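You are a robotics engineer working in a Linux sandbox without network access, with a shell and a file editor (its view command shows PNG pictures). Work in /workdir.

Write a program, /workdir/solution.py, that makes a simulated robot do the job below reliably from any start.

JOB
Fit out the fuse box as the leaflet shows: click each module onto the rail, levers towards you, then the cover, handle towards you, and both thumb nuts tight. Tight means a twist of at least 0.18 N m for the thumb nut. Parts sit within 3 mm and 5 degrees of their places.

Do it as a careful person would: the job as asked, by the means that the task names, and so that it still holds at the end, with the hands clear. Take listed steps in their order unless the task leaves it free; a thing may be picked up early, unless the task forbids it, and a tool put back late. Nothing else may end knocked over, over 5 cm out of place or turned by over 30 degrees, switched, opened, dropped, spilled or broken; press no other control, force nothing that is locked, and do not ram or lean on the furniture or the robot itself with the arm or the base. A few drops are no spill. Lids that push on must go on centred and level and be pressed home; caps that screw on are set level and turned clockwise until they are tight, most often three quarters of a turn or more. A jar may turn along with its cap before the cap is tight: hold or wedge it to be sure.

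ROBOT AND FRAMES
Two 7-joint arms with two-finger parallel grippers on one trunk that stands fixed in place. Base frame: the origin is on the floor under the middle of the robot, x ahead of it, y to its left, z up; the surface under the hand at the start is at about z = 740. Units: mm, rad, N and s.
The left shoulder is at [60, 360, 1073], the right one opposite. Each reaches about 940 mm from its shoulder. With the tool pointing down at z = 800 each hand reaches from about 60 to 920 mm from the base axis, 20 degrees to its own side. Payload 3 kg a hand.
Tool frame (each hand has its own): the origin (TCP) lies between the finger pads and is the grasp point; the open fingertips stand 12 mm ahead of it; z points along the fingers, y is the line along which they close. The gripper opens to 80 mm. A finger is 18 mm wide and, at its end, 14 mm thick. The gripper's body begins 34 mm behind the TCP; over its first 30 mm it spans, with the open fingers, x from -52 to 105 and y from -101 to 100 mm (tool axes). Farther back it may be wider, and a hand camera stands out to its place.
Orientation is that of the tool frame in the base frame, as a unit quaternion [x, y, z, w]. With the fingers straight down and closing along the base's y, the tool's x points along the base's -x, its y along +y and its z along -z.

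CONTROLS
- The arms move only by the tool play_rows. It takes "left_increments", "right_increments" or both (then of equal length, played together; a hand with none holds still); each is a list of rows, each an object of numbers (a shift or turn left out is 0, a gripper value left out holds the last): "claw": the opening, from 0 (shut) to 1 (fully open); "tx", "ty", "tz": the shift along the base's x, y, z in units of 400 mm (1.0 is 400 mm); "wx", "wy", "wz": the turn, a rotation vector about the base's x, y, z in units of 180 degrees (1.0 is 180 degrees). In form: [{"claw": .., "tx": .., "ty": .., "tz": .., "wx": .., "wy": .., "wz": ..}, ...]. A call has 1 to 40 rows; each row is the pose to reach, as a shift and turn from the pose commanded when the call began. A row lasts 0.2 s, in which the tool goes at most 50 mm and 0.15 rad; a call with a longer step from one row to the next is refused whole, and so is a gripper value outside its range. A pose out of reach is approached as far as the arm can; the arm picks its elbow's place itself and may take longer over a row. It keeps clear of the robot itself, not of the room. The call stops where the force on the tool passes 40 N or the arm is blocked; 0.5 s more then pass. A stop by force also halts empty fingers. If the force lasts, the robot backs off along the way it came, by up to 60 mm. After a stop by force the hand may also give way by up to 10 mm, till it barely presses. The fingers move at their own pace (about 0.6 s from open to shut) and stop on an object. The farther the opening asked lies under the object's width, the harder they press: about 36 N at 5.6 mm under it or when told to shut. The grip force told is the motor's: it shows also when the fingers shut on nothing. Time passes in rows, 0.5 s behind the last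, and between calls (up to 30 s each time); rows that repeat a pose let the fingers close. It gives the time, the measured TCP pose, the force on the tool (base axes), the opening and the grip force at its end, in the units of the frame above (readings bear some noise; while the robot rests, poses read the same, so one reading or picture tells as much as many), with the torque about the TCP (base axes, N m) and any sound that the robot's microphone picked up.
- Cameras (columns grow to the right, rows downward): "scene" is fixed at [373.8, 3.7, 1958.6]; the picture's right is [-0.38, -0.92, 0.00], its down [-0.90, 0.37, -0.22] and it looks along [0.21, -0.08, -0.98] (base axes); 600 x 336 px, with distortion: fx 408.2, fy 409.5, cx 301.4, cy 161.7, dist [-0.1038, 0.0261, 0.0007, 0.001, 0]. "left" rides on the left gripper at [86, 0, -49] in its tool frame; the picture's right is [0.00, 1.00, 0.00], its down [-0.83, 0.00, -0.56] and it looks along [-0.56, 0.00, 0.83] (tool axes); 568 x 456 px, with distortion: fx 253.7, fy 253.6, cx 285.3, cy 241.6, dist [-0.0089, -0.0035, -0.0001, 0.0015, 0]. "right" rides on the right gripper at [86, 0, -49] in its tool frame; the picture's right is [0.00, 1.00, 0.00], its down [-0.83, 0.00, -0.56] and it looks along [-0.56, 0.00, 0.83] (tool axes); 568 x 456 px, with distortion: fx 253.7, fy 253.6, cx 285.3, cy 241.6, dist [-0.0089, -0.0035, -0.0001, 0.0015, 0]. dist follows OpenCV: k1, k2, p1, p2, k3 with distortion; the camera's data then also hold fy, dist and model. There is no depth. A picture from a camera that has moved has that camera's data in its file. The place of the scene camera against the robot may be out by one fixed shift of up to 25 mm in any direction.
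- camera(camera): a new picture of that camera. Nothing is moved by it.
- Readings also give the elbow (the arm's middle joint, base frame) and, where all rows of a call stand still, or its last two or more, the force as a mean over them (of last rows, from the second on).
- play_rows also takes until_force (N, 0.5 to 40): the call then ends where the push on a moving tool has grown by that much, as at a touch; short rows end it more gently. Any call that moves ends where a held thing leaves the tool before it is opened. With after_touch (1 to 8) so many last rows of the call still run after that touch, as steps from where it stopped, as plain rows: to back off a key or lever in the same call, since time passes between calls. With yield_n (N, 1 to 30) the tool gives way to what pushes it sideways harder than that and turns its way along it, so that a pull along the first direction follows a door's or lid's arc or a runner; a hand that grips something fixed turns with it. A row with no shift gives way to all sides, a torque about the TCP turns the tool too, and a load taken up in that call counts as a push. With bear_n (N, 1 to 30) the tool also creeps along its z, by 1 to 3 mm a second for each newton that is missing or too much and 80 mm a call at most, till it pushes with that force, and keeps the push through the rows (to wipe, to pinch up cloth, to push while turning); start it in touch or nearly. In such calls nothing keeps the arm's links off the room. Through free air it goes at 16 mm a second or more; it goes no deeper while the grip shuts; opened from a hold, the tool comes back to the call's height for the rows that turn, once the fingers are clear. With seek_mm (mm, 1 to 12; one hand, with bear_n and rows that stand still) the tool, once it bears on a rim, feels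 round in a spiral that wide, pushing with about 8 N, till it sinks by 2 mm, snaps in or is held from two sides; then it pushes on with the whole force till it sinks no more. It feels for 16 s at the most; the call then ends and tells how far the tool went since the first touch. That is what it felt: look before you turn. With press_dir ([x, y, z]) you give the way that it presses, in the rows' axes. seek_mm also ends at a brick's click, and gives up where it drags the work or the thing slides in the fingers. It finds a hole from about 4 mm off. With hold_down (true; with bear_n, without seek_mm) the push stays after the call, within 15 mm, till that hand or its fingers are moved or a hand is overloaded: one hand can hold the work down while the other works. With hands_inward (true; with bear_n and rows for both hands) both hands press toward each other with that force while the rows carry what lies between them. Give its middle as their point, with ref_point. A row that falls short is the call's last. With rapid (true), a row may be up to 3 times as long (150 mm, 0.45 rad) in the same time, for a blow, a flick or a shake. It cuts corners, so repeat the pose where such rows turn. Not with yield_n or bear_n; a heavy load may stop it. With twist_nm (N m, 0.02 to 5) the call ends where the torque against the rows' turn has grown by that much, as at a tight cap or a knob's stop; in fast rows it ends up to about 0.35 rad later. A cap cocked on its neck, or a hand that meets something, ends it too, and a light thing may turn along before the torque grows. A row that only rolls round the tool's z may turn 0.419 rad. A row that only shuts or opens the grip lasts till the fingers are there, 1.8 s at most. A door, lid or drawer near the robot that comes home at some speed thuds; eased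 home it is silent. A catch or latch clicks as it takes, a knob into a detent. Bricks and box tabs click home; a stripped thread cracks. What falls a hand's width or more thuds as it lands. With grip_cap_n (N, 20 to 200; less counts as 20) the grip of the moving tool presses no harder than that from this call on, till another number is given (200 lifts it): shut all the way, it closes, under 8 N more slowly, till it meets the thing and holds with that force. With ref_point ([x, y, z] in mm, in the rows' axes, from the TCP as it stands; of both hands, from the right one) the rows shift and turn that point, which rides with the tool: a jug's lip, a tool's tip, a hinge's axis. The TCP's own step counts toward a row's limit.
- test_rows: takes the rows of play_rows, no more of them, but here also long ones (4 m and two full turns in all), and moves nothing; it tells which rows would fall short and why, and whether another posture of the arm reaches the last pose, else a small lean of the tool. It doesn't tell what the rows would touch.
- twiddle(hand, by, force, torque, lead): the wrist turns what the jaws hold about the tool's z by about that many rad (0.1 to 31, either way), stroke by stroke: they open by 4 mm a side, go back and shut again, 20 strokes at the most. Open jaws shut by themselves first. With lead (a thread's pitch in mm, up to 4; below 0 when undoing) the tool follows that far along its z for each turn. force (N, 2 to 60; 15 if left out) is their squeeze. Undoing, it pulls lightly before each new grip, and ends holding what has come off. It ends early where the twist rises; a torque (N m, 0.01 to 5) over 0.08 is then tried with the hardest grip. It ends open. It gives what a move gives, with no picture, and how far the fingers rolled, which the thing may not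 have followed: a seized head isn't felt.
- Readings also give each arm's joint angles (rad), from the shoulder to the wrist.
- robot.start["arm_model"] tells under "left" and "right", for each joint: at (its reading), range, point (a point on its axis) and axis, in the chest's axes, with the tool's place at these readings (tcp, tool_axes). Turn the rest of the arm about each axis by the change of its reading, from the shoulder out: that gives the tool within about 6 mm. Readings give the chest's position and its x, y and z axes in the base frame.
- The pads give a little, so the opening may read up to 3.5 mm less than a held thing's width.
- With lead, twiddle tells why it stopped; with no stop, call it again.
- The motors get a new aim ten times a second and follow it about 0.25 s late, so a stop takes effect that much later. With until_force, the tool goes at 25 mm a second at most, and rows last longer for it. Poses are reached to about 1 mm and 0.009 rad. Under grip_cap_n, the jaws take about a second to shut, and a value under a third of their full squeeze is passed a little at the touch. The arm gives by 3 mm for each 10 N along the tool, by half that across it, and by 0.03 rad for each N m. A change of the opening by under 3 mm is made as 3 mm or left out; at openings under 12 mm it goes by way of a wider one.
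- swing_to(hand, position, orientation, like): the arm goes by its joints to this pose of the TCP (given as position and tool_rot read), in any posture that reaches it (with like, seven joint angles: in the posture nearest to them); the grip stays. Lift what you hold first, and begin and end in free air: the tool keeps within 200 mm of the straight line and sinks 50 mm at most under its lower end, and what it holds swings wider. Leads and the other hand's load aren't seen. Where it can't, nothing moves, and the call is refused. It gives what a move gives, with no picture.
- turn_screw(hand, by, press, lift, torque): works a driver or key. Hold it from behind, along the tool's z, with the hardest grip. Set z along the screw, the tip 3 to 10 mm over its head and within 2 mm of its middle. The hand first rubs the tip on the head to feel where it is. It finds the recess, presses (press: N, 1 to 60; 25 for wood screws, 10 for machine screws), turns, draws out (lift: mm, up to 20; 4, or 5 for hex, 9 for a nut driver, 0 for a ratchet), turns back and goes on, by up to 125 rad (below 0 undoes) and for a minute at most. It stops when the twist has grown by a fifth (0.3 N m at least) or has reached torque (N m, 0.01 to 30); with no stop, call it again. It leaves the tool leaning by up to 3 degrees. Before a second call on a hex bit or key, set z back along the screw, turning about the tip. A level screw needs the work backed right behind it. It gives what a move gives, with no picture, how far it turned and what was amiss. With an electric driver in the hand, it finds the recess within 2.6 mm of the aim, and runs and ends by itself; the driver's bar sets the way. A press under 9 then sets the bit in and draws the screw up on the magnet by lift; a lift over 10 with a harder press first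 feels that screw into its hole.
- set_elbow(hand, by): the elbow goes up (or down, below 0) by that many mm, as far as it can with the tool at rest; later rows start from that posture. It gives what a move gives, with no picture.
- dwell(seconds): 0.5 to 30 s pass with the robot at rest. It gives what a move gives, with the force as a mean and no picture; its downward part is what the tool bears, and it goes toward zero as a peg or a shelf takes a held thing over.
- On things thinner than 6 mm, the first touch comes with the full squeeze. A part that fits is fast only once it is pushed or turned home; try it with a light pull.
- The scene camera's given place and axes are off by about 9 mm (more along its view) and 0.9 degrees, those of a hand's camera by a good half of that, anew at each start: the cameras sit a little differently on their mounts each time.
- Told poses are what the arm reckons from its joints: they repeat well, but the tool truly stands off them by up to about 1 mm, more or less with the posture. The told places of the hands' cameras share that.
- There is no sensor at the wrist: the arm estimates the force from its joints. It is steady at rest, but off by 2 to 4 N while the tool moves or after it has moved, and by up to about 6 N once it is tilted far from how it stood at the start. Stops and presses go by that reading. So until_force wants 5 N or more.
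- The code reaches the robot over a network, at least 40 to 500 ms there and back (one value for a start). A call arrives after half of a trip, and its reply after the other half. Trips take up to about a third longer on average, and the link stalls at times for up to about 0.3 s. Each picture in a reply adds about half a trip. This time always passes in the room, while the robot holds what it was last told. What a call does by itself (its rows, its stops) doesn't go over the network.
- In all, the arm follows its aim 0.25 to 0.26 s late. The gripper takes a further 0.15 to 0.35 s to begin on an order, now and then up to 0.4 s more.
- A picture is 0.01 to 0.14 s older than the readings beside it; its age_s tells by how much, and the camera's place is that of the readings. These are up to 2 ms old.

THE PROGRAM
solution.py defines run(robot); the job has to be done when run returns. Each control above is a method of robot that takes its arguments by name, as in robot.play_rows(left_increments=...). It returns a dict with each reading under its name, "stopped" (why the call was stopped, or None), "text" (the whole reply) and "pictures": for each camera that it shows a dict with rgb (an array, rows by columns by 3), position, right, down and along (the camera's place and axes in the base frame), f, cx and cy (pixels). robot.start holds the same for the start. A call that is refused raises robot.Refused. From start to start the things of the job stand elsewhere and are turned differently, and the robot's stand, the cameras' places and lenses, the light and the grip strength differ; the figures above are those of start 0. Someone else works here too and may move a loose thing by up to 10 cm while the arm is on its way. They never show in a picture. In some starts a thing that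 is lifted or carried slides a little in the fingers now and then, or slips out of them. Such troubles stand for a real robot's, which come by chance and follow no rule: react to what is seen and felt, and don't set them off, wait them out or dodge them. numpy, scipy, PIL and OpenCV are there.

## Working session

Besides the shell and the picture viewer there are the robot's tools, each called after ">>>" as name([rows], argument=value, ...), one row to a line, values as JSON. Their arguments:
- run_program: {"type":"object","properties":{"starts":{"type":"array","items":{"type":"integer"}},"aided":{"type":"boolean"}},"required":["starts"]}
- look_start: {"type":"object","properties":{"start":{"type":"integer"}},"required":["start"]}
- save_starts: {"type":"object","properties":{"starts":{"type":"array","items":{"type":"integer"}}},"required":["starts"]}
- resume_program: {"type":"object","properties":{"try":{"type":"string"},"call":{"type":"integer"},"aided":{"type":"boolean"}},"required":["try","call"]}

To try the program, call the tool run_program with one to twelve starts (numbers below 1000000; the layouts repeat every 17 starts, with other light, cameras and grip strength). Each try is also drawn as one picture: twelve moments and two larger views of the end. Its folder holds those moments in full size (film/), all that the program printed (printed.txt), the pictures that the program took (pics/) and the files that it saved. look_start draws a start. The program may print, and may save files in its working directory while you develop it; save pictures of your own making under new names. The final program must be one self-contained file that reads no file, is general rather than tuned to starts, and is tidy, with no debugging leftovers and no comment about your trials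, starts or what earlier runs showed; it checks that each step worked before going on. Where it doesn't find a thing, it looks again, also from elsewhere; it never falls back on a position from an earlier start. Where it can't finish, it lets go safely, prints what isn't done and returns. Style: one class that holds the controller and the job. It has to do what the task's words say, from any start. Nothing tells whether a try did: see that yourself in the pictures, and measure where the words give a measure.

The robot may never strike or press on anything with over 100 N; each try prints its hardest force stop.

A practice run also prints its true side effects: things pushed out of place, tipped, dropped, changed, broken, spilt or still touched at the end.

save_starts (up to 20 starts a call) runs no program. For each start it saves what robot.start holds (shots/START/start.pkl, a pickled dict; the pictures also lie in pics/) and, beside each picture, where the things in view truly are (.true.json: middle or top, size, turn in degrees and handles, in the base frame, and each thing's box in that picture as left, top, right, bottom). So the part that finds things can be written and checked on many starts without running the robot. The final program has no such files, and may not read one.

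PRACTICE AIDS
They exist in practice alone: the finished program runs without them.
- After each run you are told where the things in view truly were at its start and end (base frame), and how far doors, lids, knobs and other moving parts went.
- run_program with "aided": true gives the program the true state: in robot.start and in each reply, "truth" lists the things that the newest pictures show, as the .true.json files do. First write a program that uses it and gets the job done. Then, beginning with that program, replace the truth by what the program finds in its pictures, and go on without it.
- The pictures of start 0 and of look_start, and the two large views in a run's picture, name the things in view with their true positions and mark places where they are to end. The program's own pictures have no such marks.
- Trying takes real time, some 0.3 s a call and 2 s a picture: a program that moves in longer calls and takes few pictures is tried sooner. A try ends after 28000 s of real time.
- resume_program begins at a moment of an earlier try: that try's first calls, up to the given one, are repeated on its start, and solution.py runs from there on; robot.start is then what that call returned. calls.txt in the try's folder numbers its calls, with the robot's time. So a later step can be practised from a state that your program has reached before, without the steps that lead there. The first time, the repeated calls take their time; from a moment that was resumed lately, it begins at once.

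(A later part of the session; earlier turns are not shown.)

```bash
cd /workdir; cat runs/008_start21/printed.txt | head -80; cat dev/geo.py; cat dev/meas.py
```

```text
import pickle,glob,cv2,numpy as np
from scipy.spatial.transform import Rotation as Rot
from scipy.optimize import least_squares
np.set_printoptions(precision=2,suppress=True,linewidth=200)
def load(f):
    d=pickle.load(open(f,'rb')); d['file']=f
    d['hand']='left' if np.linalg.norm(d['position']-d['state']['left_position'])<130 else 'right'
    return d
NOMR=Rot.from_rotvec(np.radians([-26.79,-26.80,87.08])).as_matrix()
def campose(d,delta=np.zeros(6),src='cam'):
    C=np.c_[d['right'],d['down'],d['along']]; C=Rot.from_matrix(C).as_matrix(); p=d['position']
    if src=='tool':
        p=np.array(d['state'][d['hand']+'_position'])+C@NOMR.T@[86,0,-49]
    return p+C@delta[:3], C@Rot.from_rotvec(delta[3:6]/100).as_matrix()
def proj(d,P,delta=np.zeros(6),src='cam'):
    p,C=campose(d,delta,src); q=(np.asarray(P,float)-p)@C
    x,y=q[...,0]/q[...,2],q[...,1]/q[...,2]; k1,k2,p1,p2,k3=d['dist']; r=x*x+y*y
    g=1+k1*r+k2*r*r
    s=1+(delta[6]/100 if len(delta)>6 else 0)
    return np.stack([s*d['f']*(x*g+2*p1*x*y+p2*(r+2*x*x))+d['cx'],s*d['fy']*(y*g+p1*(r+2*y*y)+2*p2*x*y)+d['cy']],-1)
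def ortho(d,o,ex,ey,w,h,res=0.25,delta=np.zeros(6),src='cam'):
    u,v=np.meshgrid(np.arange(-w/2,w/2,res),np.arange(-h/2,h/2,res))
    P=np.array(o)+u[...,None]*ex+v[...,None]*ey
    m=proj(d,P,delta,src).astype(np.float32)
    return cv2.remap(d['rgb'][:,:,::-1].copy(),m[...,0],m[...,1],cv2.INTER_CUBIC)
from geo import *
from scipy.ndimage import map_coordinates, gaussian_filter
# parts: (kind, lo, hi, colour)
def box(x0,x1,y0,y1,z0,z1,c): return ('b',np.array([x0,y0,z0],float),np.array([x1,y1,z1],float),c)
def cyl(x,y,r,z0,z1,c): return ('c',np.array([x-r,y-r,z0],float),np.array([x+r,y+r,z1],float),c)
def samples(parts,step=3,skip=()):
    I,F,T=[],[],[]
    for i,(k,lo,hi,c) in enumerate(parts):
        if i in skip: continue
        s=hi-lo
        if k=='b':
            for a in range(3):
                if s[a]<4: continue
                n=max(2,int((s[a]-3)/step)); ts=np.linspace(1.8/s[a],1-1.8/s[a],n)
                b,c2=(a+1)%3,(a+2)%3
                for u in ((0,1) if s[b]>.3 else (1,)):
                    for v in ((0,1) if s[c2]>.3 else (1,)):
                        for t in ts:
                            f=np.zeros(3); f[a]=t; f[b]=u; f[c2]=v; I.append(i);F.append(f);T.append(np.eye(3)[a])
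        else:
            for z in ((0,1) if s[2]>.3 else (1,)):
                for t in np.linspace(0,2*np.pi,max(12,int(np.pi*s[0]/step)),endpoint=False):
                    I.append(i);F.append([.5+.5*np.cos(t),.5+.5*np.sin(t),z]);T.append([-np.sin(t),np.cos(t),0])
    return np.array(I),np.array(F),np.array(T)
def pts(parts,I,F):
    lo=np.array([p[1] for p in parts]); hi=np.array([p[2] for p in parts]); return lo[I]+F*(hi-lo)[I]
def cast(parts,o,D):
    best=np.full(len(D),np.inf); idx=np.full(len(D),-1); face=np.full(len(D),-1)
    D=np.where(np.abs(D)<1e-9,1e-9,D)
    for i,(k,lo,hi,c) in enumerate(parts):
        a=(lo-o)/D; b=(hi-o)/D; tn=np.minimum(a,b); tf=np.maximum(a,b)
        if k=='c':
            q=o[:2]-(lo+hi)[:2]/2; r=(hi[0]-lo[0])/2; A=(D[:,:2]**2).sum(1); B=D[:,:2]@q; disc=B*B-A*(q@q-r*r)
            sq=np.sqrt(np.maximum(disc,0)); tn[:,0]=tn[:,1]=np.where(disc>0,(-B-sq)/A,np.inf); tf[:,0]=tf[:,1]=(-B+sq)/A
        t=tn.max(1); m=(t<=tf.min(1))&(t>0)&(t<best)
        best[m]=t[m]; idx[m]=i; face[m]=tn.argmax(1)[m]
    return best,idx,face
def fingers(w):
    out=[]
    for s in (1,-1):
        out.append(box(-12,12,*sorted([s*(w/2-3),s*(w/2+18)]),-12,15,'f')); out.append(box(-14,14,*sorted([s*(w/2-3),s*(w/2+29)]),-45,-8,'f'))
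    out.append(box(-25,25,-105,105,-100,-34,'f'))
    return out
def measure(d,parts,pose,dl,I,F,T,rng=5,src='cam',sig=1.0,others=()):
    R,t=pose; Pl=pts(parts,I,F); P=Pl@R.T+t; cp,C=campose(d,dl,src)
    uv=proj(d,P,dl,src); tg=proj(d,P+0.5*T@R.T,dl,src)-uv; ln=np.linalg.norm(tg,axis=1); tg/=ln[:,None]+1e-9; n=np.c_[-tg[:,1],tg[:,0]]
    z=(P-cp)@C[:,2]; ok=(z>30)&(uv[:,0]>8)&(uv[:,0]<560)&(uv[:,1]>8)&(uv[:,1]<448)&(ln>0.1*254/z)
    o=R.T@(cp-t); D=Pl-o
    ok&=cast(parts,o,D)[0]>1-0.8/np.linalg.norm(D,axis=1)
    h=d['hand']; Rt=Rot.from_quat(d['state'][h+'_tool_rot']).as_matrix(); pt=np.array(d['state'][h+'_position'])
    ok&=cast(fingers(d['state'][h+'_grip_width']),Rt.T@(cp-pt),(P-cp)@Rt)[0]>1
    for op,(Ro,to) in others: ok&=cast(op,Ro.T@(cp-to),(P-cp)@Ro)[0]>1
    N3=(n@C[:,:2].T)@R*(z/254)[:,None]
    cols=np.array([hash(p[3])%9973 for p in parts]+[-1])
    S=[]
    for k in (-2.2,-0.4,0.4,2.2):
        tt,ii,ff=cast(parts,o,D+k*N3); S.append(cols[ii]*4+ff)
    ok&=(S[1]!=S[2])&(S[0]==S[1])&(S[2]==S[3])
    if 'sm' not in d: d['sm']=gaussian_filter(d['rgb'].astype(np.float32),(0.6,0.6,0))
    k=np.flatnonzero(ok); s=np.arange(-rng-1,rng+1.01,0.25)
    prof=0
    for e in (-1,0,1):
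        q=uv[k,None]+s[None,:,None]*n[k,None]+e*tg[k,None]
        prof=prof+np.stack([map_coordinates(d['sm'][...,c],[q[...,1],q[...,0]],order=1) for c in range(3)],-1)/3
    g=np.linalg.norm(prof[:,8:]-prof[:,:-8],axis=2)/2; s=s[4:-4]
    pk=(g[:,1:-1]>=g[:,:-2])&(g[:,1:-1]>g[:,2:]); sc=pk*np.minimum(g[:,1:-1],25)*np.exp(-0.5*(s[1:-1]/(rng*0.7))**2)
    j=sc.argmax(1)+1; a=np.arange(len(k)); den=g[a,j-1]-2*g[a,j]+g[a,j+1]
    off=s[j]+0.25*0.5*(g[a,j-1]-g[a,j+1])/np.minimum(den,-1e-6)
    good=(sc.max(1)>0)&(g[a,j]>5)
    return k[good],(uv[k]+off[:,None]*n[k])[good],n[k][good],np.minimum(g[a,j],20)[good]/20,uv[k]
def fit(D,build,par,free,dl,freecam=True,src='cam',rngs=(6,4,3,2,2),skip=(),step=3,prior=None,verbose=True,others=(),nf=6):
    par=dict(par); dl={h:np.r_[v,np.zeros(nf-len(v))] for h,v in dl.items()}
    def pose(p): return Rot.from_euler('ZYX',[p['yaw'],p.get('pitch',0),p.get('roll',0)],degrees=True).as_matrix(),np.array([p['x'],p['y'],p['z']])
    I,F,T=samples(build(par),step,skip)
    for it,rng in enumerate(rngs):
        M=[measure(d,build(par),pose(par),dl[d['hand']],I,F,T,rng,src,others=others) for d in D]
        fr=free if it>0 else [f for f in free if f in('x','y','z','yaw')]
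        def un(x):
            p=dict(par); p.update(zip(fr,x)); e=dl
            if freecam: e={'right':x[len(fr):len(fr)+nf],'left':x[len(fr)+nf:]}
            return p,e
        def parts_res(x):
            p,e=un(x); R,t=pose(p); P=pts(build(p),I,F)@R.T+t
            return [((proj(d,P[k],e[d['hand']],src)-m)*n).sum(1)*w for d,(k,m,n,w,_) in zip(D,M)]
        x0=np.array([par[f] for f in fr],float)
        if freecam: x0=np.r_[x0,dl['right'],dl['left']]
        s=least_squares(lambda x:np.r_[np.concatenate(parts_res(x)),(x-x0)*0.05],x0,loss='cauchy',f_scale=rng/5,max_nfev=12)
        par,dl=un(s.x)
    rr=parts_res(s.x)
    if verbose:
        print({k:round(float(par[k]),2) for k in free}); print({h:v for h,v in dl.items()}); print('mad',np.array([1.48*np.median(np.abs(r)) if len(r) else 0 for r in rr]),'cost',s.cost/len(s.fun))
    return par,dl,M
def overlay(d,M,scale=3,crop=None):
    im=cv2.resize(d['rgb'][:,:,::-1].copy(),None,fx=scale,fy=scale,interpolation=cv2.INTER_CUBIC)
    for u in M[4]: cv2.circle(im,tuple(int(x) for x in np.round((u+.5)*scale-.5)),1,(0,0,255),-1)
    if crop is not None:
        c=((M[4].min(0)+M[4].max(0))/2*scale).astype(int); im=cv2.getRectSubPix(im,crop,(float(c[0]),float(c[1])))
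    return cv2.rotate(im,cv2.ROTATE_180)
```

```bash
cd /workdir; for s in 17 18 19 20 21 22 23 24 25; do echo == $s; cat runs/008_start$s/printed.txt | cut -c1-900; done; cat dev/m_case.py | head -50; cat dev/m_mod.py | head -40; cat dev/m_cov.py | head -40; cat dev/mont.py
```

```text
== 17
== 18
== 19
== 20
== 21
== 22
== 23
== 24
== 25
from meas import *
import sys
SL=[(81,2),(45,2),(18,1),(0,1),(-18,1),(-36,1),(-54,1),(-72,1),(-90,1)]
def build(p):
    o=[box(-92,92,-180,180,0,p['bz'],'wood')]
    X,Y,t,H,f=p['X'],p['Y'],p['t'],p['H'],p['f']
    o+=[box(-X,-X+t,-Y,Y,p['bz'],H,'w'),box(X-t,X,-Y,Y,p['bz'],H,'w'),box(-X,X,-Y,-Y+t,p['bz'],H,'w'),box(-X,X,Y-t,Y,p['bz'],H,'w'),box(-X,X,-Y,Y,p['bz'],f,'w')]
    o+=[box(-p['rw'],p['rw'],-p['rl'],p['rl'],f,p['rz'],'rail')]
    k=p['pitch_']/18
    for i,(y,w) in enumerate(SL):
        hw=w*9*k-p['gap']; o.append(box(-p['mw'],p['mw'],y*k-hw,y*k+hw,p['rz'],p['rz']+.05,str(i)))
    for i,(y,w) in enumerate(SL):
        hw=w*9*k-p['gap2']; o.append(box(p['s0'],p['s1'],y*k-hw,y*k+hw,f,f+.05,str(i)))
    for s in (1,-1):
        o+=[cyl(0,s*p['py'],p['pr'],f,p['pz'],'w'),cyl(0,s*p['py'],p['sr'],p['pz'],p['sz'],'st')]
        o+=[box(p['t0'],p['t1'],*sorted([s*p['ty0'],s*p['ty1']]),f,p['tz'],'t%d'%s),box(p['u0'],p['u1'],*sorted([s*p['uy0'],s*p['uy1']]),p['tz'],p['uz'],'brass')]
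    for y in [99,63,27,9,-9,-27,-45,-63,-81,-99]:
        for s in (1,-1): o.append(box(*sorted([s*p['r0'],s*p['r1']]),y*k-p['rt'],y*k+p['rt'],f,p['rh'],'k'))
    return o
par=dict(x=639.5,y=-63,z=740,yaw=0,bz=12,X=72,Y=160,t=2.5,H=64,f=15,rw=17.5,rl=111,rz=24.5,pitch_=18,gap=2,mw=10,gap2=2,s0=43,s1=52,py=140,pr=7,pz=64,sr=2.5,sz=79,t0=54,t1=66,ty0=10,ty1=110,tz=28,u0=56,u1=64,uy0=13,uy1=107,uz=34,r0=21,r1=39,rt=.6,rh=20)
if __name__=='__main__':
    D=[load(f) for f in sorted(glob.glob('../runs/004_start7/*case*.pkl'))]
    dl={'right':np.array([-5.4,-0.5,11,-0.8,-0.67,1.2]),'left':np.array([-7.4,-3,-3,.3,.7,1])}
    for src in ('tool','cam'):
        p,e,M=fit(D,build,par,list(par),dl,src=src,step=5)
        pickle.dump((p,e),open(f'/tmp/case_{src}.pkl','wb'))
    cv2.imwrite('/tmp/a.png',np.vstack([overlay(D[k],M[k],4,(1800,1000)) for k in (1,2)]))
from meas import *
# module frame: x along length (lever at -x), y thickness, z up from the feet
def build(p):
    w=p['w']/2; L=p['L']/2
    o=[box(-L,L,-w,w,p['ft'],p['sh'],'w'),box(-L,-p['nt'],-w,w,0,p['ft'],'w'),box(p['nt'],L,-w,w,0,p['ft'],'w'),box(-p['N'],p['N'],-p['nw']/2,p['nw']/2,p['sh'],p['top'],'n')]
    if 'l0' in p:
        o+=[box(p['l0'],p['l1'],-p['lw']/2,p['lw']/2,p['top'],p['lt'],'n'),box(p['a0'],p['a1'],-p['aw']/2,p['aw']/2,p['top'],p['top']+.05,'lab')]
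    return o
if __name__=='__main__':
    pc,dl=pickle.load(open('/tmp/case_tool.pkl','rb'))
    out=[]
    for name,c,udir,w,lev in (('blank',(413,110),5,17.5,0),('grey',(670,454),177,35,1),('red',(838,310),67,35,1)):
        D=[load(f) for f in sorted(glob.glob(f'../runs/004_start7/*{name}*.pkl'))]
        best=None
        for roll in ((90,-90) if lev else (90,)):
            yaw=udir+roll
            R=Rot.from_euler('ZYX',[yaw,0,roll],degrees=True).as_matrix()
            t=np.r_[c,740+w/2]-R@[0,0,37.5 if lev else 34]
            par=dict(x=t[0],y=t[1],z=t[2],yaw=yaw,roll=roll,pitch=0,w=w,L=80,ft=7,sh=48,nt=18,N=22.5,nw=w,top=68)
            if lev: par.update(l0=-13,l1=-6,lw=w-8,lt=75,a0=4,a1=20,aw=w-4)
            p,e,M=fit(D,build,par,['x','y','z','yaw'],dl,freecam=False,src='tool',step=2,verbose=False)
            p,e,M=fit(D,build,p,[k for k in par if k not in('roll','pitch')],dl,freecam=False,src='tool',step=2,rngs=(5,5,4,3,2,2))
            n=sum(m[3].sum() for m in M)/sum(len(m[4]) for m in M); print(name,roll,n)
            if best is None or n>best[0]: best=n,M
        out.append(np.hstack([overlay(D[k],best[1][k],3.5,(620,560)) for k in (0,1,5)]))
    cv2.imwrite('/tmp/a.png',np.vstack(out))
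from meas import *
def build(p):
    X,Y,a,b,z1,z0=p['X'],p['Y'],p['a'],p['b'],p['z1'],p['z1']-p['t']
    o=[box(-X,-a,-Y,Y,z0,z1,'w'),box(a,X,-Y,Y,z0,z1,'w'),box(-a,a,-Y,-b,z0,z1,'w'),box(-a,a,b,Y,z0,z1,'w')]
    o+=[box(-X,-X+3,-Y,Y,0,z0,'w'),box(X-3,X,-Y,Y,0,z0,'w'),box(-X,X,-Y,-Y+3,0,z0,'w'),box(-X,X,Y-3,Y,0,z0,'w')]
    o+=[box(p['h0'],p['h1'],-p['hl'],p['hl'],z1,p['hz'],'k')]
    for s in (1,-1): o+=[cyl(0,s*p['py'],p['pr'],z1,z1+.05,'k')]
    return o
def holder(p):
    o=[box(-108,108,-103,103,0,p['b'],'k')]
    for x,y,w in [(-58,-84,17),(-58,-42,17),(-58,0,17),(-58,42,17),(-58,84,17),(58,-75,35),(58,-22,17),(58,22,17),(58,75,35)]:
        a=p['a'];t=p['t'];h=w/2+p['g']
        o+=[box(x-a-t,x+a+t,y-h-t,y-h,p['b'],p['H'],'k'),box(x-a-t,x+a+t,y+h,y+h+t,p['b'],p['H'],'k'),box(x-a-t,x-a,y-h,y+h,p['b'],p['H'],'k'),box(x+a,x+a+t,y-h,y+h,p['b'],p['H'],'k')]
    return o
if __name__=='__main__':
    pc,dl=pickle.load(open('/tmp/case_tool.pkl','rb'))
    D=[load(f) for f in sorted(glob.glob(f'../runs/004_start7/*cover*.pkl'))]
    par=dict(x=748,y=-475,z=740,yaw=160,X=76.5,Y=164.5,a=23,b=99.5,z1=10,t=3,h0=-58,h1=-46,hl=40,hz=30,py=140,pr=4)
    p,e,M=fit(D,build,par,list(par),dl,freecam=False,src='tool',step=3,rngs=(6,5,4,3,2,2))
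    a=np.vstack([overlay(D[k],M[k],3,(1600,800)) for k in (0,1)])
    cv2.imwrite('/tmp/a.png',a)
    D=[load(f) for f in sorted(glob.glob(f'../runs/004_start7/*nut*.pkl'))]
    par=dict(x=543,y=-306,z=740,yaw=0,r=13,h=17,q=3.2)
    p,e,M=fit(D,lambda p:[cyl(0,0,p['r'],0,p['h'],'k'),cyl(0,0,p['q'],p['h'],p['h']+.05,'kk')],par,['x','y','z','r','h','q'],dl,freecam=False,src='tool',step=1.5,rngs=(6,5,4,3,2,2))
    import m_mod
    D=[load(f) for f in sorted(glob.glob(f'../runs/004_start7/*holder*.pkl'))]
    for c in [(582,271),(697,244),(579,188),(586,355),(699,288),(584,313)]:
        par=dict(x=c[0],y=c[1],z=746,yaw=-3,w=17,L=80,ft=6,sh=46,nt=18,N=22.5,nw=17,top=68,l0=-14.5,l1=-7.5,lw=13,lt=75.5,a0=3.5,a1=19.5,aw=13)
        p,e,M=fit(D,m_mod.build,par,['x','y','z','yaw','w','L','N','nw','top','l0','l1','lw','lt','a0','a1','aw'],dl,freecam=False,src='tool',step=2,rngs=(3,3,2,2),verbose=False)
        print({k:round(float(v),1) for k,v in p.items()})
import sys,pickle,glob,cv2,numpy as np
def load(f): return pickle.load(open(f,'rb'))
def mont(files,out,cols=3,scale=1.0,rot=True):
    ims=[]
    for f in files:
        im=cv2.imread(f) if f.endswith('png') or f.endswith('jpg') else load(f)['rgb'][:,:,::-1].copy()
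        if rot and im.shape[0]==456: im=cv2.rotate(im,cv2.ROTATE_180)
        im=cv2.resize(im,(int(568*scale),int(456*scale)),interpolation=cv2.INTER_CUBIC)
        cv2.putText(im,f.split('/')[-1][:28],(5,18),0,0.55,(0,0,255),2)
        ims.append(im)
    while len(ims)%cols: ims.append(np.zeros_like(ims[0]))
    cv2.imwrite(out,np.vstack([np.hstack(ims[i:i+cols]) for i in range(0,len(ims),cols)]))
if __name__=='__main__':
    mont(sys.argv[4:],sys.argv[1],int(sys.argv[2]),float(sys.argv[3]))
```

>>> run_program(starts=[26,27,28,29,30,31,32,33], aided=true)

```text
start 26: the program ran to its end; ended at 49 s after 31 calls; force stops 0; side effects: none; picture: runs/009_start26/film.png
truly, at the start (base frame, mm): fuse box case middle [781.0, -205.0, 779.0], turned -90.0 degrees; fuse box cover middle [855.0, -626.0, 755.0], turned -120.0 degrees; red isolator middle [824.0, 50.0, 784.0], turned -91.0 degrees; grey trip switch middle [858.0, 332.0, 758.0], turned -96.0 degrees; black breaker middle [709.0, 127.0, 784.0], turned -91.0 degrees; purple breaker middle [825.0, 103.0, 784.0], turned -91.0 degrees; blue breaker middle [708.0, 43.0, 784.0], turned -91.0 degrees; orange breaker middle [710.0, 211.0, 784.0], turned -91.0 degrees; yellow breaker middle [825.0, 147.0, 784.0], turned -91.0 degrees; green breaker middle [710.0, 169.0, 784.0], turned -91.0 degrees; blank module middle [587.0, 90.0, 749.0], turned 136.0 degrees; thumb nut middle [673.0, -480.0, 748.0], turned -155.0 degrees; thumb nut middle [707.0, -536.0, 748.0], turned -29.0 degrees; breaker holder middle [767.0, 126.0, 752.0], turned -91.0 degrees
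truly, at the end (base frame, mm): fuse box case middle [781.0, -205.0, 779.0], turned -90.0 degrees; fuse box cover middle [855.0, -626.0, 755.0], turned -120.0 degrees; red isolator middle [824.0, 50.0, 784.0], turned -91.0 degrees; grey trip switch middle [858.0, 332.0, 758.0], turned -96.0 degrees; black breaker middle [709.0, 127.0, 784.0], turned -91.0 degrees; purple breaker middle [825.0, 103.0, 784.0], turned -91.0 degrees; blue breaker middle [708.0, 43.0, 784.0], turned -91.0 degrees; orange breaker middle [710.0, 211.0, 784.0], turned -91.0 degrees; yellow breaker middle [825.0, 147.0, 784.0], turned -91.0 degrees; green breaker middle [710.0, 169.0, 784.0], turned -91.0 degrees; blank module middle [587.0, 90.0, 749.0], turned 136.0 degrees; thumb nut middle [673.0, -480.0, 748.0], turned -155.0 degrees; thumb nut middle [707.0, -536.0, 748.0], turned -29.0 degrees

start 27: the program ran to its end; ended at 44 s after 31 calls; force stops 0; side effects: none; picture: runs/009_start27/film.png
truly, at the start (base frame, mm): fuse box case middle [639.0, -64.0, 779.0], turned -90.0 degrees; fuse box cover middle [657.0, -465.0, 755.0], turned -136.0 degrees; red isolator middle [697.0, 176.0, 784.0], turned -90.0 degrees; grey trip switch middle [521.0, 418.0, 758.0], turned 57.0 degrees; black breaker middle [581.0, 251.0, 784.0], turned -90.0 degrees; purple breaker middle [697.0, 229.0, 784.0], turned -90.0 degrees; blue breaker middle [581.0, 167.0, 784.0], turned -90.0 degrees; orange breaker middle [581.0, 335.0, 784.0], turned -90.0 degrees; yellow breaker middle [697.0, 273.0, 784.0], turned -90.0 degrees; green breaker middle [581.0, 293.0, 784.0], turned -90.0 degrees; blank module middle [429.0, 103.0, 749.0], turned -79.0 degrees; thumb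 nut middle [542.0, -384.0, 748.0], turned -125.0 degrees; thumb nut middle [457.0, -273.0, 748.0], turned -132.0 degrees; breaker holder middle [639.0, 251.0, 752.0], turned -90.0 degrees; leaflet middle [934.0, -103.0, 873.0], turned -90.0 degrees
truly, at the end (base frame, mm): fuse box case middle [639.0, -64.0, 779.0], turned -90.0 degrees; fuse box cover middle [657.0, -465.0, 755.0], turned -136.0 degrees; red isolator middle [697.0, 176.0, 784.0], turned -90.0 degrees; grey trip switch middle [521.0, 418.0, 758.0], turned 57.0 degrees; black breaker middle [581.0, 251.0, 784.0], turned -90.0 degrees; purple breaker middle [697.0, 229.0, 784.0], turned -90.0 degrees; blue breaker middle [581.0, 167.0, 784.0], turned -90.0 degrees; orange breaker middle [581.0, 335.0, 784.0], turned -90.0 degrees; yellow breaker middle [697.0, 273.0, 784.0], turned -90.0 degrees; green breaker middle [581.0, 293.0, 784.0], turned -90.0 degrees; blank module middle [429.0, 103.0, 749.0], turned -79.0 degrees; thumb nut middle [542.0, -384.0, 748.0], turned -125.0 degrees; thumb nut middle [457.0, -273.0, 748.0], turned -132.0 degrees

start 28: the program ran to its end; ended at 45 s after 31 calls; force stops 0; side effects: none; picture: runs/009_start28/film.png
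truly, at the start (base frame, mm): fuse box case middle [745.0, -28.0, 779.0], turned -90.0 degrees; fuse box cover middle [844.0, -482.0, 755.0], turned -90.0 degrees; red isolator middle [794.0, 228.0, 784.0], turned -81.0 degrees; grey trip switch middle [667.0, 509.0, 758.0], turned -15.0 degrees; black breaker middle [668.0, 284.0, 784.0], turned -81.0 degrees; purple breaker middle [786.0, 280.0, 784.0], turned -81.0 degrees; blue breaker middle [681.0, 201.0, 784.0], turned -81.0 degrees; orange breaker middle [655.0, 367.0, 784.0], turned -81.0 degrees; yellow breaker middle [779.0, 324.0, 784.0], turned -81.0 degrees; green breaker middle [662.0, 326.0, 784.0], turned -81.0 degrees; blank module middle [458.0, 194.0, 749.0], turned 123.0 degrees; thumb nut middle [554.0, -236.0, 748.0], turned -105.0 degrees; thumb nut middle [656.0, -339.0, 748.0], turned 36.0 degrees; breaker holder middle [725.0, 293.0, 752.0], turned -81.0 degrees
truly, at the end (base frame, mm): fuse box case middle [745.0, -28.0, 779.0], turned -90.0 degrees; fuse box cover middle [844.0, -482.0, 755.0], turned -90.0 degrees; red isolator middle [794.0, 228.0, 784.0], turned -81.0 degrees; grey trip switch middle [667.0, 509.0, 758.0], turned -15.0 degrees; black breaker middle [668.0, 284.0, 784.0], turned -81.0 degrees; purple breaker middle [786.0, 280.0, 784.0], turned -81.0 degrees; blue breaker middle [681.0, 201.0, 784.0], turned -81.0 degrees; orange breaker middle [655.0, 367.0, 784.0], turned -81.0 degrees; yellow breaker middle [779.0, 324.0, 784.0], turned -81.0 degrees; green breaker middle [662.0, 326.0, 784.0], turned -81.0 degrees; blank module middle [458.0, 194.0, 749.0], turned 123.0 degrees; thumb nut middle [554.0, -236.0, 748.0], turned -105.0 degrees; thumb nut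 middle [656.0, -339.0, 748.0], turned 36.0 degrees

start 29: the program ran to its end; ended at 46 s after 31 calls; force stops 0; side effects: none; picture: runs/009_start29/film.png
truly, at the start (base frame, mm): fuse box case middle [710.0, -205.0, 779.0], turned -90.0 degrees; fuse box cover middle [742.0, -609.0, 755.0], turned 36.0 degrees; red isolator middle [857.0, 48.0, 761.0], turned 25.0 degrees; grey trip switch middle [909.0, 186.0, 758.0], turned 165.0 degrees; black breaker middle [659.0, 144.0, 784.0], turned -93.0 degrees; purple breaker middle [774.0, 115.0, 784.0], turned -93.0 degrees; blue breaker middle [654.0, 60.0, 784.0], turned -93.0 degrees; orange breaker middle [664.0, 227.0, 784.0], turned -93.0 degrees; yellow breaker middle [776.0, 159.0, 784.0], turned -93.0 degrees; green breaker middle [661.0, 186.0, 784.0], turned -93.0 degrees; blank module middle [477.0, -19.0, 749.0], turned -122.0 degrees; thumb nut middle [596.0, -430.0, 748.0], turned -112.0 degrees; thumb nut middle [506.0, -331.0, 748.0], turned -76.0 degrees; breaker holder middle [717.0, 140.0, 752.0], turned -93.0 degrees; leaflet middle [1004.0, -205.0, 873.0], turned -90.0 degrees
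truly, at the end (base frame, mm): fuse box case middle [710.0, -205.0, 779.0], turned -90.0 degrees; fuse box cover middle [742.0, -609.0, 755.0], turned 36.0 degrees; red isolator middle [857.0, 48.0, 761.0], turned 25.0 degrees; grey trip switch middle [909.0, 186.0, 758.0], turned 165.0 degrees; black breaker middle [659.0, 144.0, 784.0], turned -93.0 degrees; purple breaker middle [774.0, 115.0, 784.0], turned -93.0 degrees; blue breaker middle [654.0, 60.0, 784.0], turned -93.0 degrees; orange breaker middle [664.0, 227.0, 784.0], turned -93.0 degrees; yellow breaker middle [776.0, 159.0, 784.0], turned -93.0 degrees; green breaker middle [661.0, 186.0, 784.0], turned -93.0 degrees; blank module middle [477.0, -19.0, 749.0], turned -122.0 degrees; thumb nut middle [596.0, -430.0, 748.0], turned -112.0 degrees; thumb nut middle [506.0, -331.0, 748.0], turned -76.0 degrees

start 30: the program ran to its end; ended at 47 s after 31 calls; force stops 0; side effects: none; picture: runs/009_start30/film.png
truly, at the start (base frame, mm): fuse box case middle [675.0, -28.0, 779.0], turned -90.0 degrees; fuse box cover middle [708.0, -416.0, 755.0], turned -93.0 degrees; red isolator middle [742.0, 238.0, 784.0], turned -82.0 degrees; grey trip switch middle [912.0, 413.0, 758.0], turned -28.0 degrees; black breaker middle [617.0, 296.0, 784.0], turned -82.0 degrees; purple breaker middle [735.0, 290.0, 784.0], turned -82.0 degrees; blue breaker middle [629.0, 212.0, 784.0], turned -82.0 degrees; orange breaker middle [605.0, 379.0, 784.0], turned -82.0 degrees; yellow breaker middle [729.0, 334.0, 784.0], turned -82.0 degrees; green breaker middle [611.0, 337.0, 784.0], turned -82.0 degrees; blank module middle [395.0, 229.0, 749.0], turned -40.0 degrees; thumb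 nut middle [527.0, -231.0, 748.0], turned -104.0 degrees; thumb nut middle [439.0, -266.0, 748.0], turned 164.0 degrees; breaker holder middle [674.0, 304.0, 752.0], turned -82.0 degrees; leaflet middle [968.0, -28.0, 873.0], turned -90.0 degrees
truly, at the end (base frame, mm): fuse box case middle [675.0, -28.0, 779.0], turned -90.0 degrees; fuse box cover middle [708.0, -416.0, 755.0], turned -93.0 degrees; red isolator middle [742.0, 238.0, 784.0], turned -82.0 degrees; grey trip switch middle [912.0, 413.0, 758.0], turned -28.0 degrees; black breaker middle [617.0, 296.0, 784.0], turned -82.0 degrees; purple breaker middle [735.0, 290.0, 784.0], turned -82.0 degrees; blue breaker middle [629.0, 212.0, 784.0], turned -82.0 degrees; orange breaker middle [605.0, 379.0, 784.0], turned -82.0 degrees; yellow breaker middle [729.0, 334.0, 784.0], turned -82.0 degrees; green breaker middle [611.0, 337.0, 784.0], turned -82.0 degrees; blank module middle [395.0, 229.0, 749.0], turned -40.0 degrees; thumb nut middle [527.0, -231.0, 748.0], turned -104.0 degrees; thumb nut middle [439.0, -266.0, 748.0], turned 164.0 degrees

start 31: the program ran to its end; ended at 45 s after 31 calls; force stops 0; side effects: none; picture: runs/009_start31/film.png
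truly, at the start (base frame, mm): fuse box case middle [781.0, -64.0, 779.0], turned -90.0 degrees; fuse box cover middle [876.0, -510.0, 755.0], turned -168.0 degrees; red isolator middle [599.0, 138.0, 758.0], turned 173.0 degrees; grey trip switch middle [839.0, 326.0, 784.0], turned -90.0 degrees; black breaker middle [723.0, 251.0, 784.0], turned -90.0 degrees; purple breaker middle [839.0, 229.0, 784.0], turned -90.0 degrees; blue breaker middle [723.0, 167.0, 784.0], turned -90.0 degrees; orange breaker middle [723.0, 335.0, 784.0], turned -90.0 degrees; yellow breaker middle [839.0, 273.0, 784.0], turned -90.0 degrees; green breaker middle [723.0, 293.0, 784.0], turned -90.0 degrees; blank module middle [842.0, 453.0, 749.0], turned -127.0 degrees; thumb nut middle [700.0, -346.0, 748.0], turned -91.0 degrees; thumb nut middle [533.0, -341.0, 748.0], turned -92.0 degrees; breaker holder middle [781.0, 251.0, 752.0], turned -90.0 degrees
truly, at the end (base frame, mm): fuse box case middle [781.0, -64.0, 779.0], turned -90.0 degrees; fuse box cover middle [876.0, -510.0, 755.0], turned -168.0 degrees; red isolator middle [599.0, 138.0, 758.0], turned 173.0 degrees; grey trip switch middle [839.0, 326.0, 784.0], turned -90.0 degrees; black breaker middle [723.0, 251.0, 784.0], turned -90.0 degrees; purple breaker middle [839.0, 229.0, 784.0], turned -90.0 degrees; blue breaker middle [723.0, 167.0, 784.0], turned -90.0 degrees; orange breaker middle [723.0, 335.0, 784.0], turned -90.0 degrees; yellow breaker middle [839.0, 273.0, 784.0], turned -90.0 degrees; green breaker middle [723.0, 293.0, 784.0], turned -90.0 degrees; blank module middle [842.0, 453.0, 749.0], turned -127.0 degrees; thumb nut middle [700.0, -346.0, 748.0], turned -91.0 degrees; thumb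 nut middle [533.0, -341.0, 748.0], turned -92.0 degrees

start 32: the program ran to its end; ended at 48 s after 31 calls; force stops 0; side effects: none; picture: runs/009_start32/film.png
truly, at the start (base frame, mm): fuse box case middle [675.0, -170.0, 779.0], turned -90.0 degrees; fuse box cover middle [810.0, -575.0, 755.0], turned 178.0 degrees; red isolator middle [823.0, 45.0, 758.0], turned 146.0 degrees; grey trip switch middle [779.0, 308.0, 758.0], turned 49.0 degrees; black breaker middle [620.0, 156.0, 784.0], turned -90.0 degrees; purple breaker middle [736.0, 134.0, 784.0], turned -90.0 degrees; blue breaker middle [620.0, 72.0, 784.0], turned -90.0 degrees; orange breaker middle [620.0, 240.0, 784.0], turned -90.0 degrees; yellow breaker middle [736.0, 178.0, 784.0], turned -90.0 degrees; green breaker middle [620.0, 198.0, 784.0], turned -90.0 degrees; blank module middle [435.0, 223.0, 749.0], turned 10.0 degrees; thumb nut middle [578.0, -504.0, 748.0], turned 163.0 degrees; thumb nut middle [613.0, -428.0, 748.0], turned 171.0 degrees; breaker holder middle [678.0, 156.0, 752.0], turned -90.0 degrees
truly, at the end (base frame, mm): fuse box case middle [675.0, -170.0, 779.0], turned -90.0 degrees; fuse box cover middle [810.0, -575.0, 755.0], turned 178.0 degrees; red isolator middle [823.0, 45.0, 758.0], turned 146.0 degrees; grey trip switch middle [779.0, 308.0, 758.0], turned 49.0 degrees; black breaker middle [620.0, 156.0, 784.0], turned -90.0 degrees; purple breaker middle [736.0, 134.0, 784.0], turned -90.0 degrees; blue breaker middle [620.0, 72.0, 784.0], turned -90.0 degrees; orange breaker middle [620.0, 240.0, 784.0], turned -90.0 degrees; yellow breaker middle [736.0, 178.0, 784.0], turned -90.0 degrees; green breaker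 middle [620.0, 198.0, 784.0], turned -90.0 degrees; blank module middle [435.0, 223.0, 749.0], turned 10.0 degrees; thumb nut middle [578.0, -504.0, 748.0], turned 163.0 degrees; thumb nut middle [613.0, -428.0, 748.0], turned 171.0 degrees

start 33: the program ran to its end; ended at 55 s after 31 calls; force stops 0; side effects: none; picture: runs/009_start33/film.png
truly, at the start (base frame, mm): fuse box case middle [675.0, -170.0, 779.0], turned -90.0 degrees; fuse box cover middle [742.0, -626.0, 755.0], turned -156.0 degrees; red isolator middle [616.0, 75.0, 784.0], turned -73.0 degrees; grey trip switch middle [793.0, 228.0, 758.0], turned -71.0 degrees; black breaker middle [484.0, 114.0, 784.0], turned -73.0 degrees; purple breaker middle [601.0, 126.0, 784.0], turned -73.0 degrees; blue breaker middle [508.0, 33.0, 784.0], turned -73.0 degrees; orange breaker middle [460.0, 194.0, 784.0], turned -73.0 degrees; yellow breaker middle [589.0, 168.0, 784.0], turned -73.0 degrees; green breaker middle [472.0, 154.0, 784.0], turned -73.0 degrees; blank module middle [496.0, 74.0, 781.0], turned -73.0 degrees; thumb nut middle [543.0, -454.0, 748.0], turned 119.0 degrees; thumb nut middle [447.0, -311.0, 748.0], turned -163.0 degrees; breaker holder middle [539.0, 131.0, 752.0], turned -73.0 degrees
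truly, at the end (base frame, mm): fuse box case middle [675.0, -170.0, 779.0], turned -90.0 degrees; fuse box cover middle [742.0, -626.0, 755.0], turned -156.0 degrees; red isolator middle [616.0, 75.0, 784.0], turned -73.0 degrees; grey trip switch middle [793.0, 228.0, 758.0], turned -71.0 degrees; black breaker middle [484.0, 114.0, 784.0], turned -73.0 degrees; purple breaker middle [601.0, 126.0, 784.0], turned -73.0 degrees; blue breaker middle [508.0, 33.0, 784.0], turned -73.0 degrees; orange breaker middle [460.0, 194.0, 784.0], turned -73.0 degrees; yellow breaker middle [589.0, 168.0, 784.0], turned -73.0 degrees; green breaker middle [472.0, 154.0, 784.0], turned -73.0 degrees; blank module middle [496.0, 74.0, 781.0], turned -73.0 degrees; thumb nut middle [543.0, -454.0, 748.0], turned 119.0 degrees; thumb nut middle [447.0, -311.0, 748.0], turned -163.0 degrees
```

```bash
cd /workdir; python3 dev/mont.py /tmp/a.png 4 0.85 runs/008_start25/p00[1-7]*.pkl runs/008_start25/p01[0-4]*.pkl; cat runs/009_start*/printed.txt | cut -c1-700
```

```text
(no output)
```

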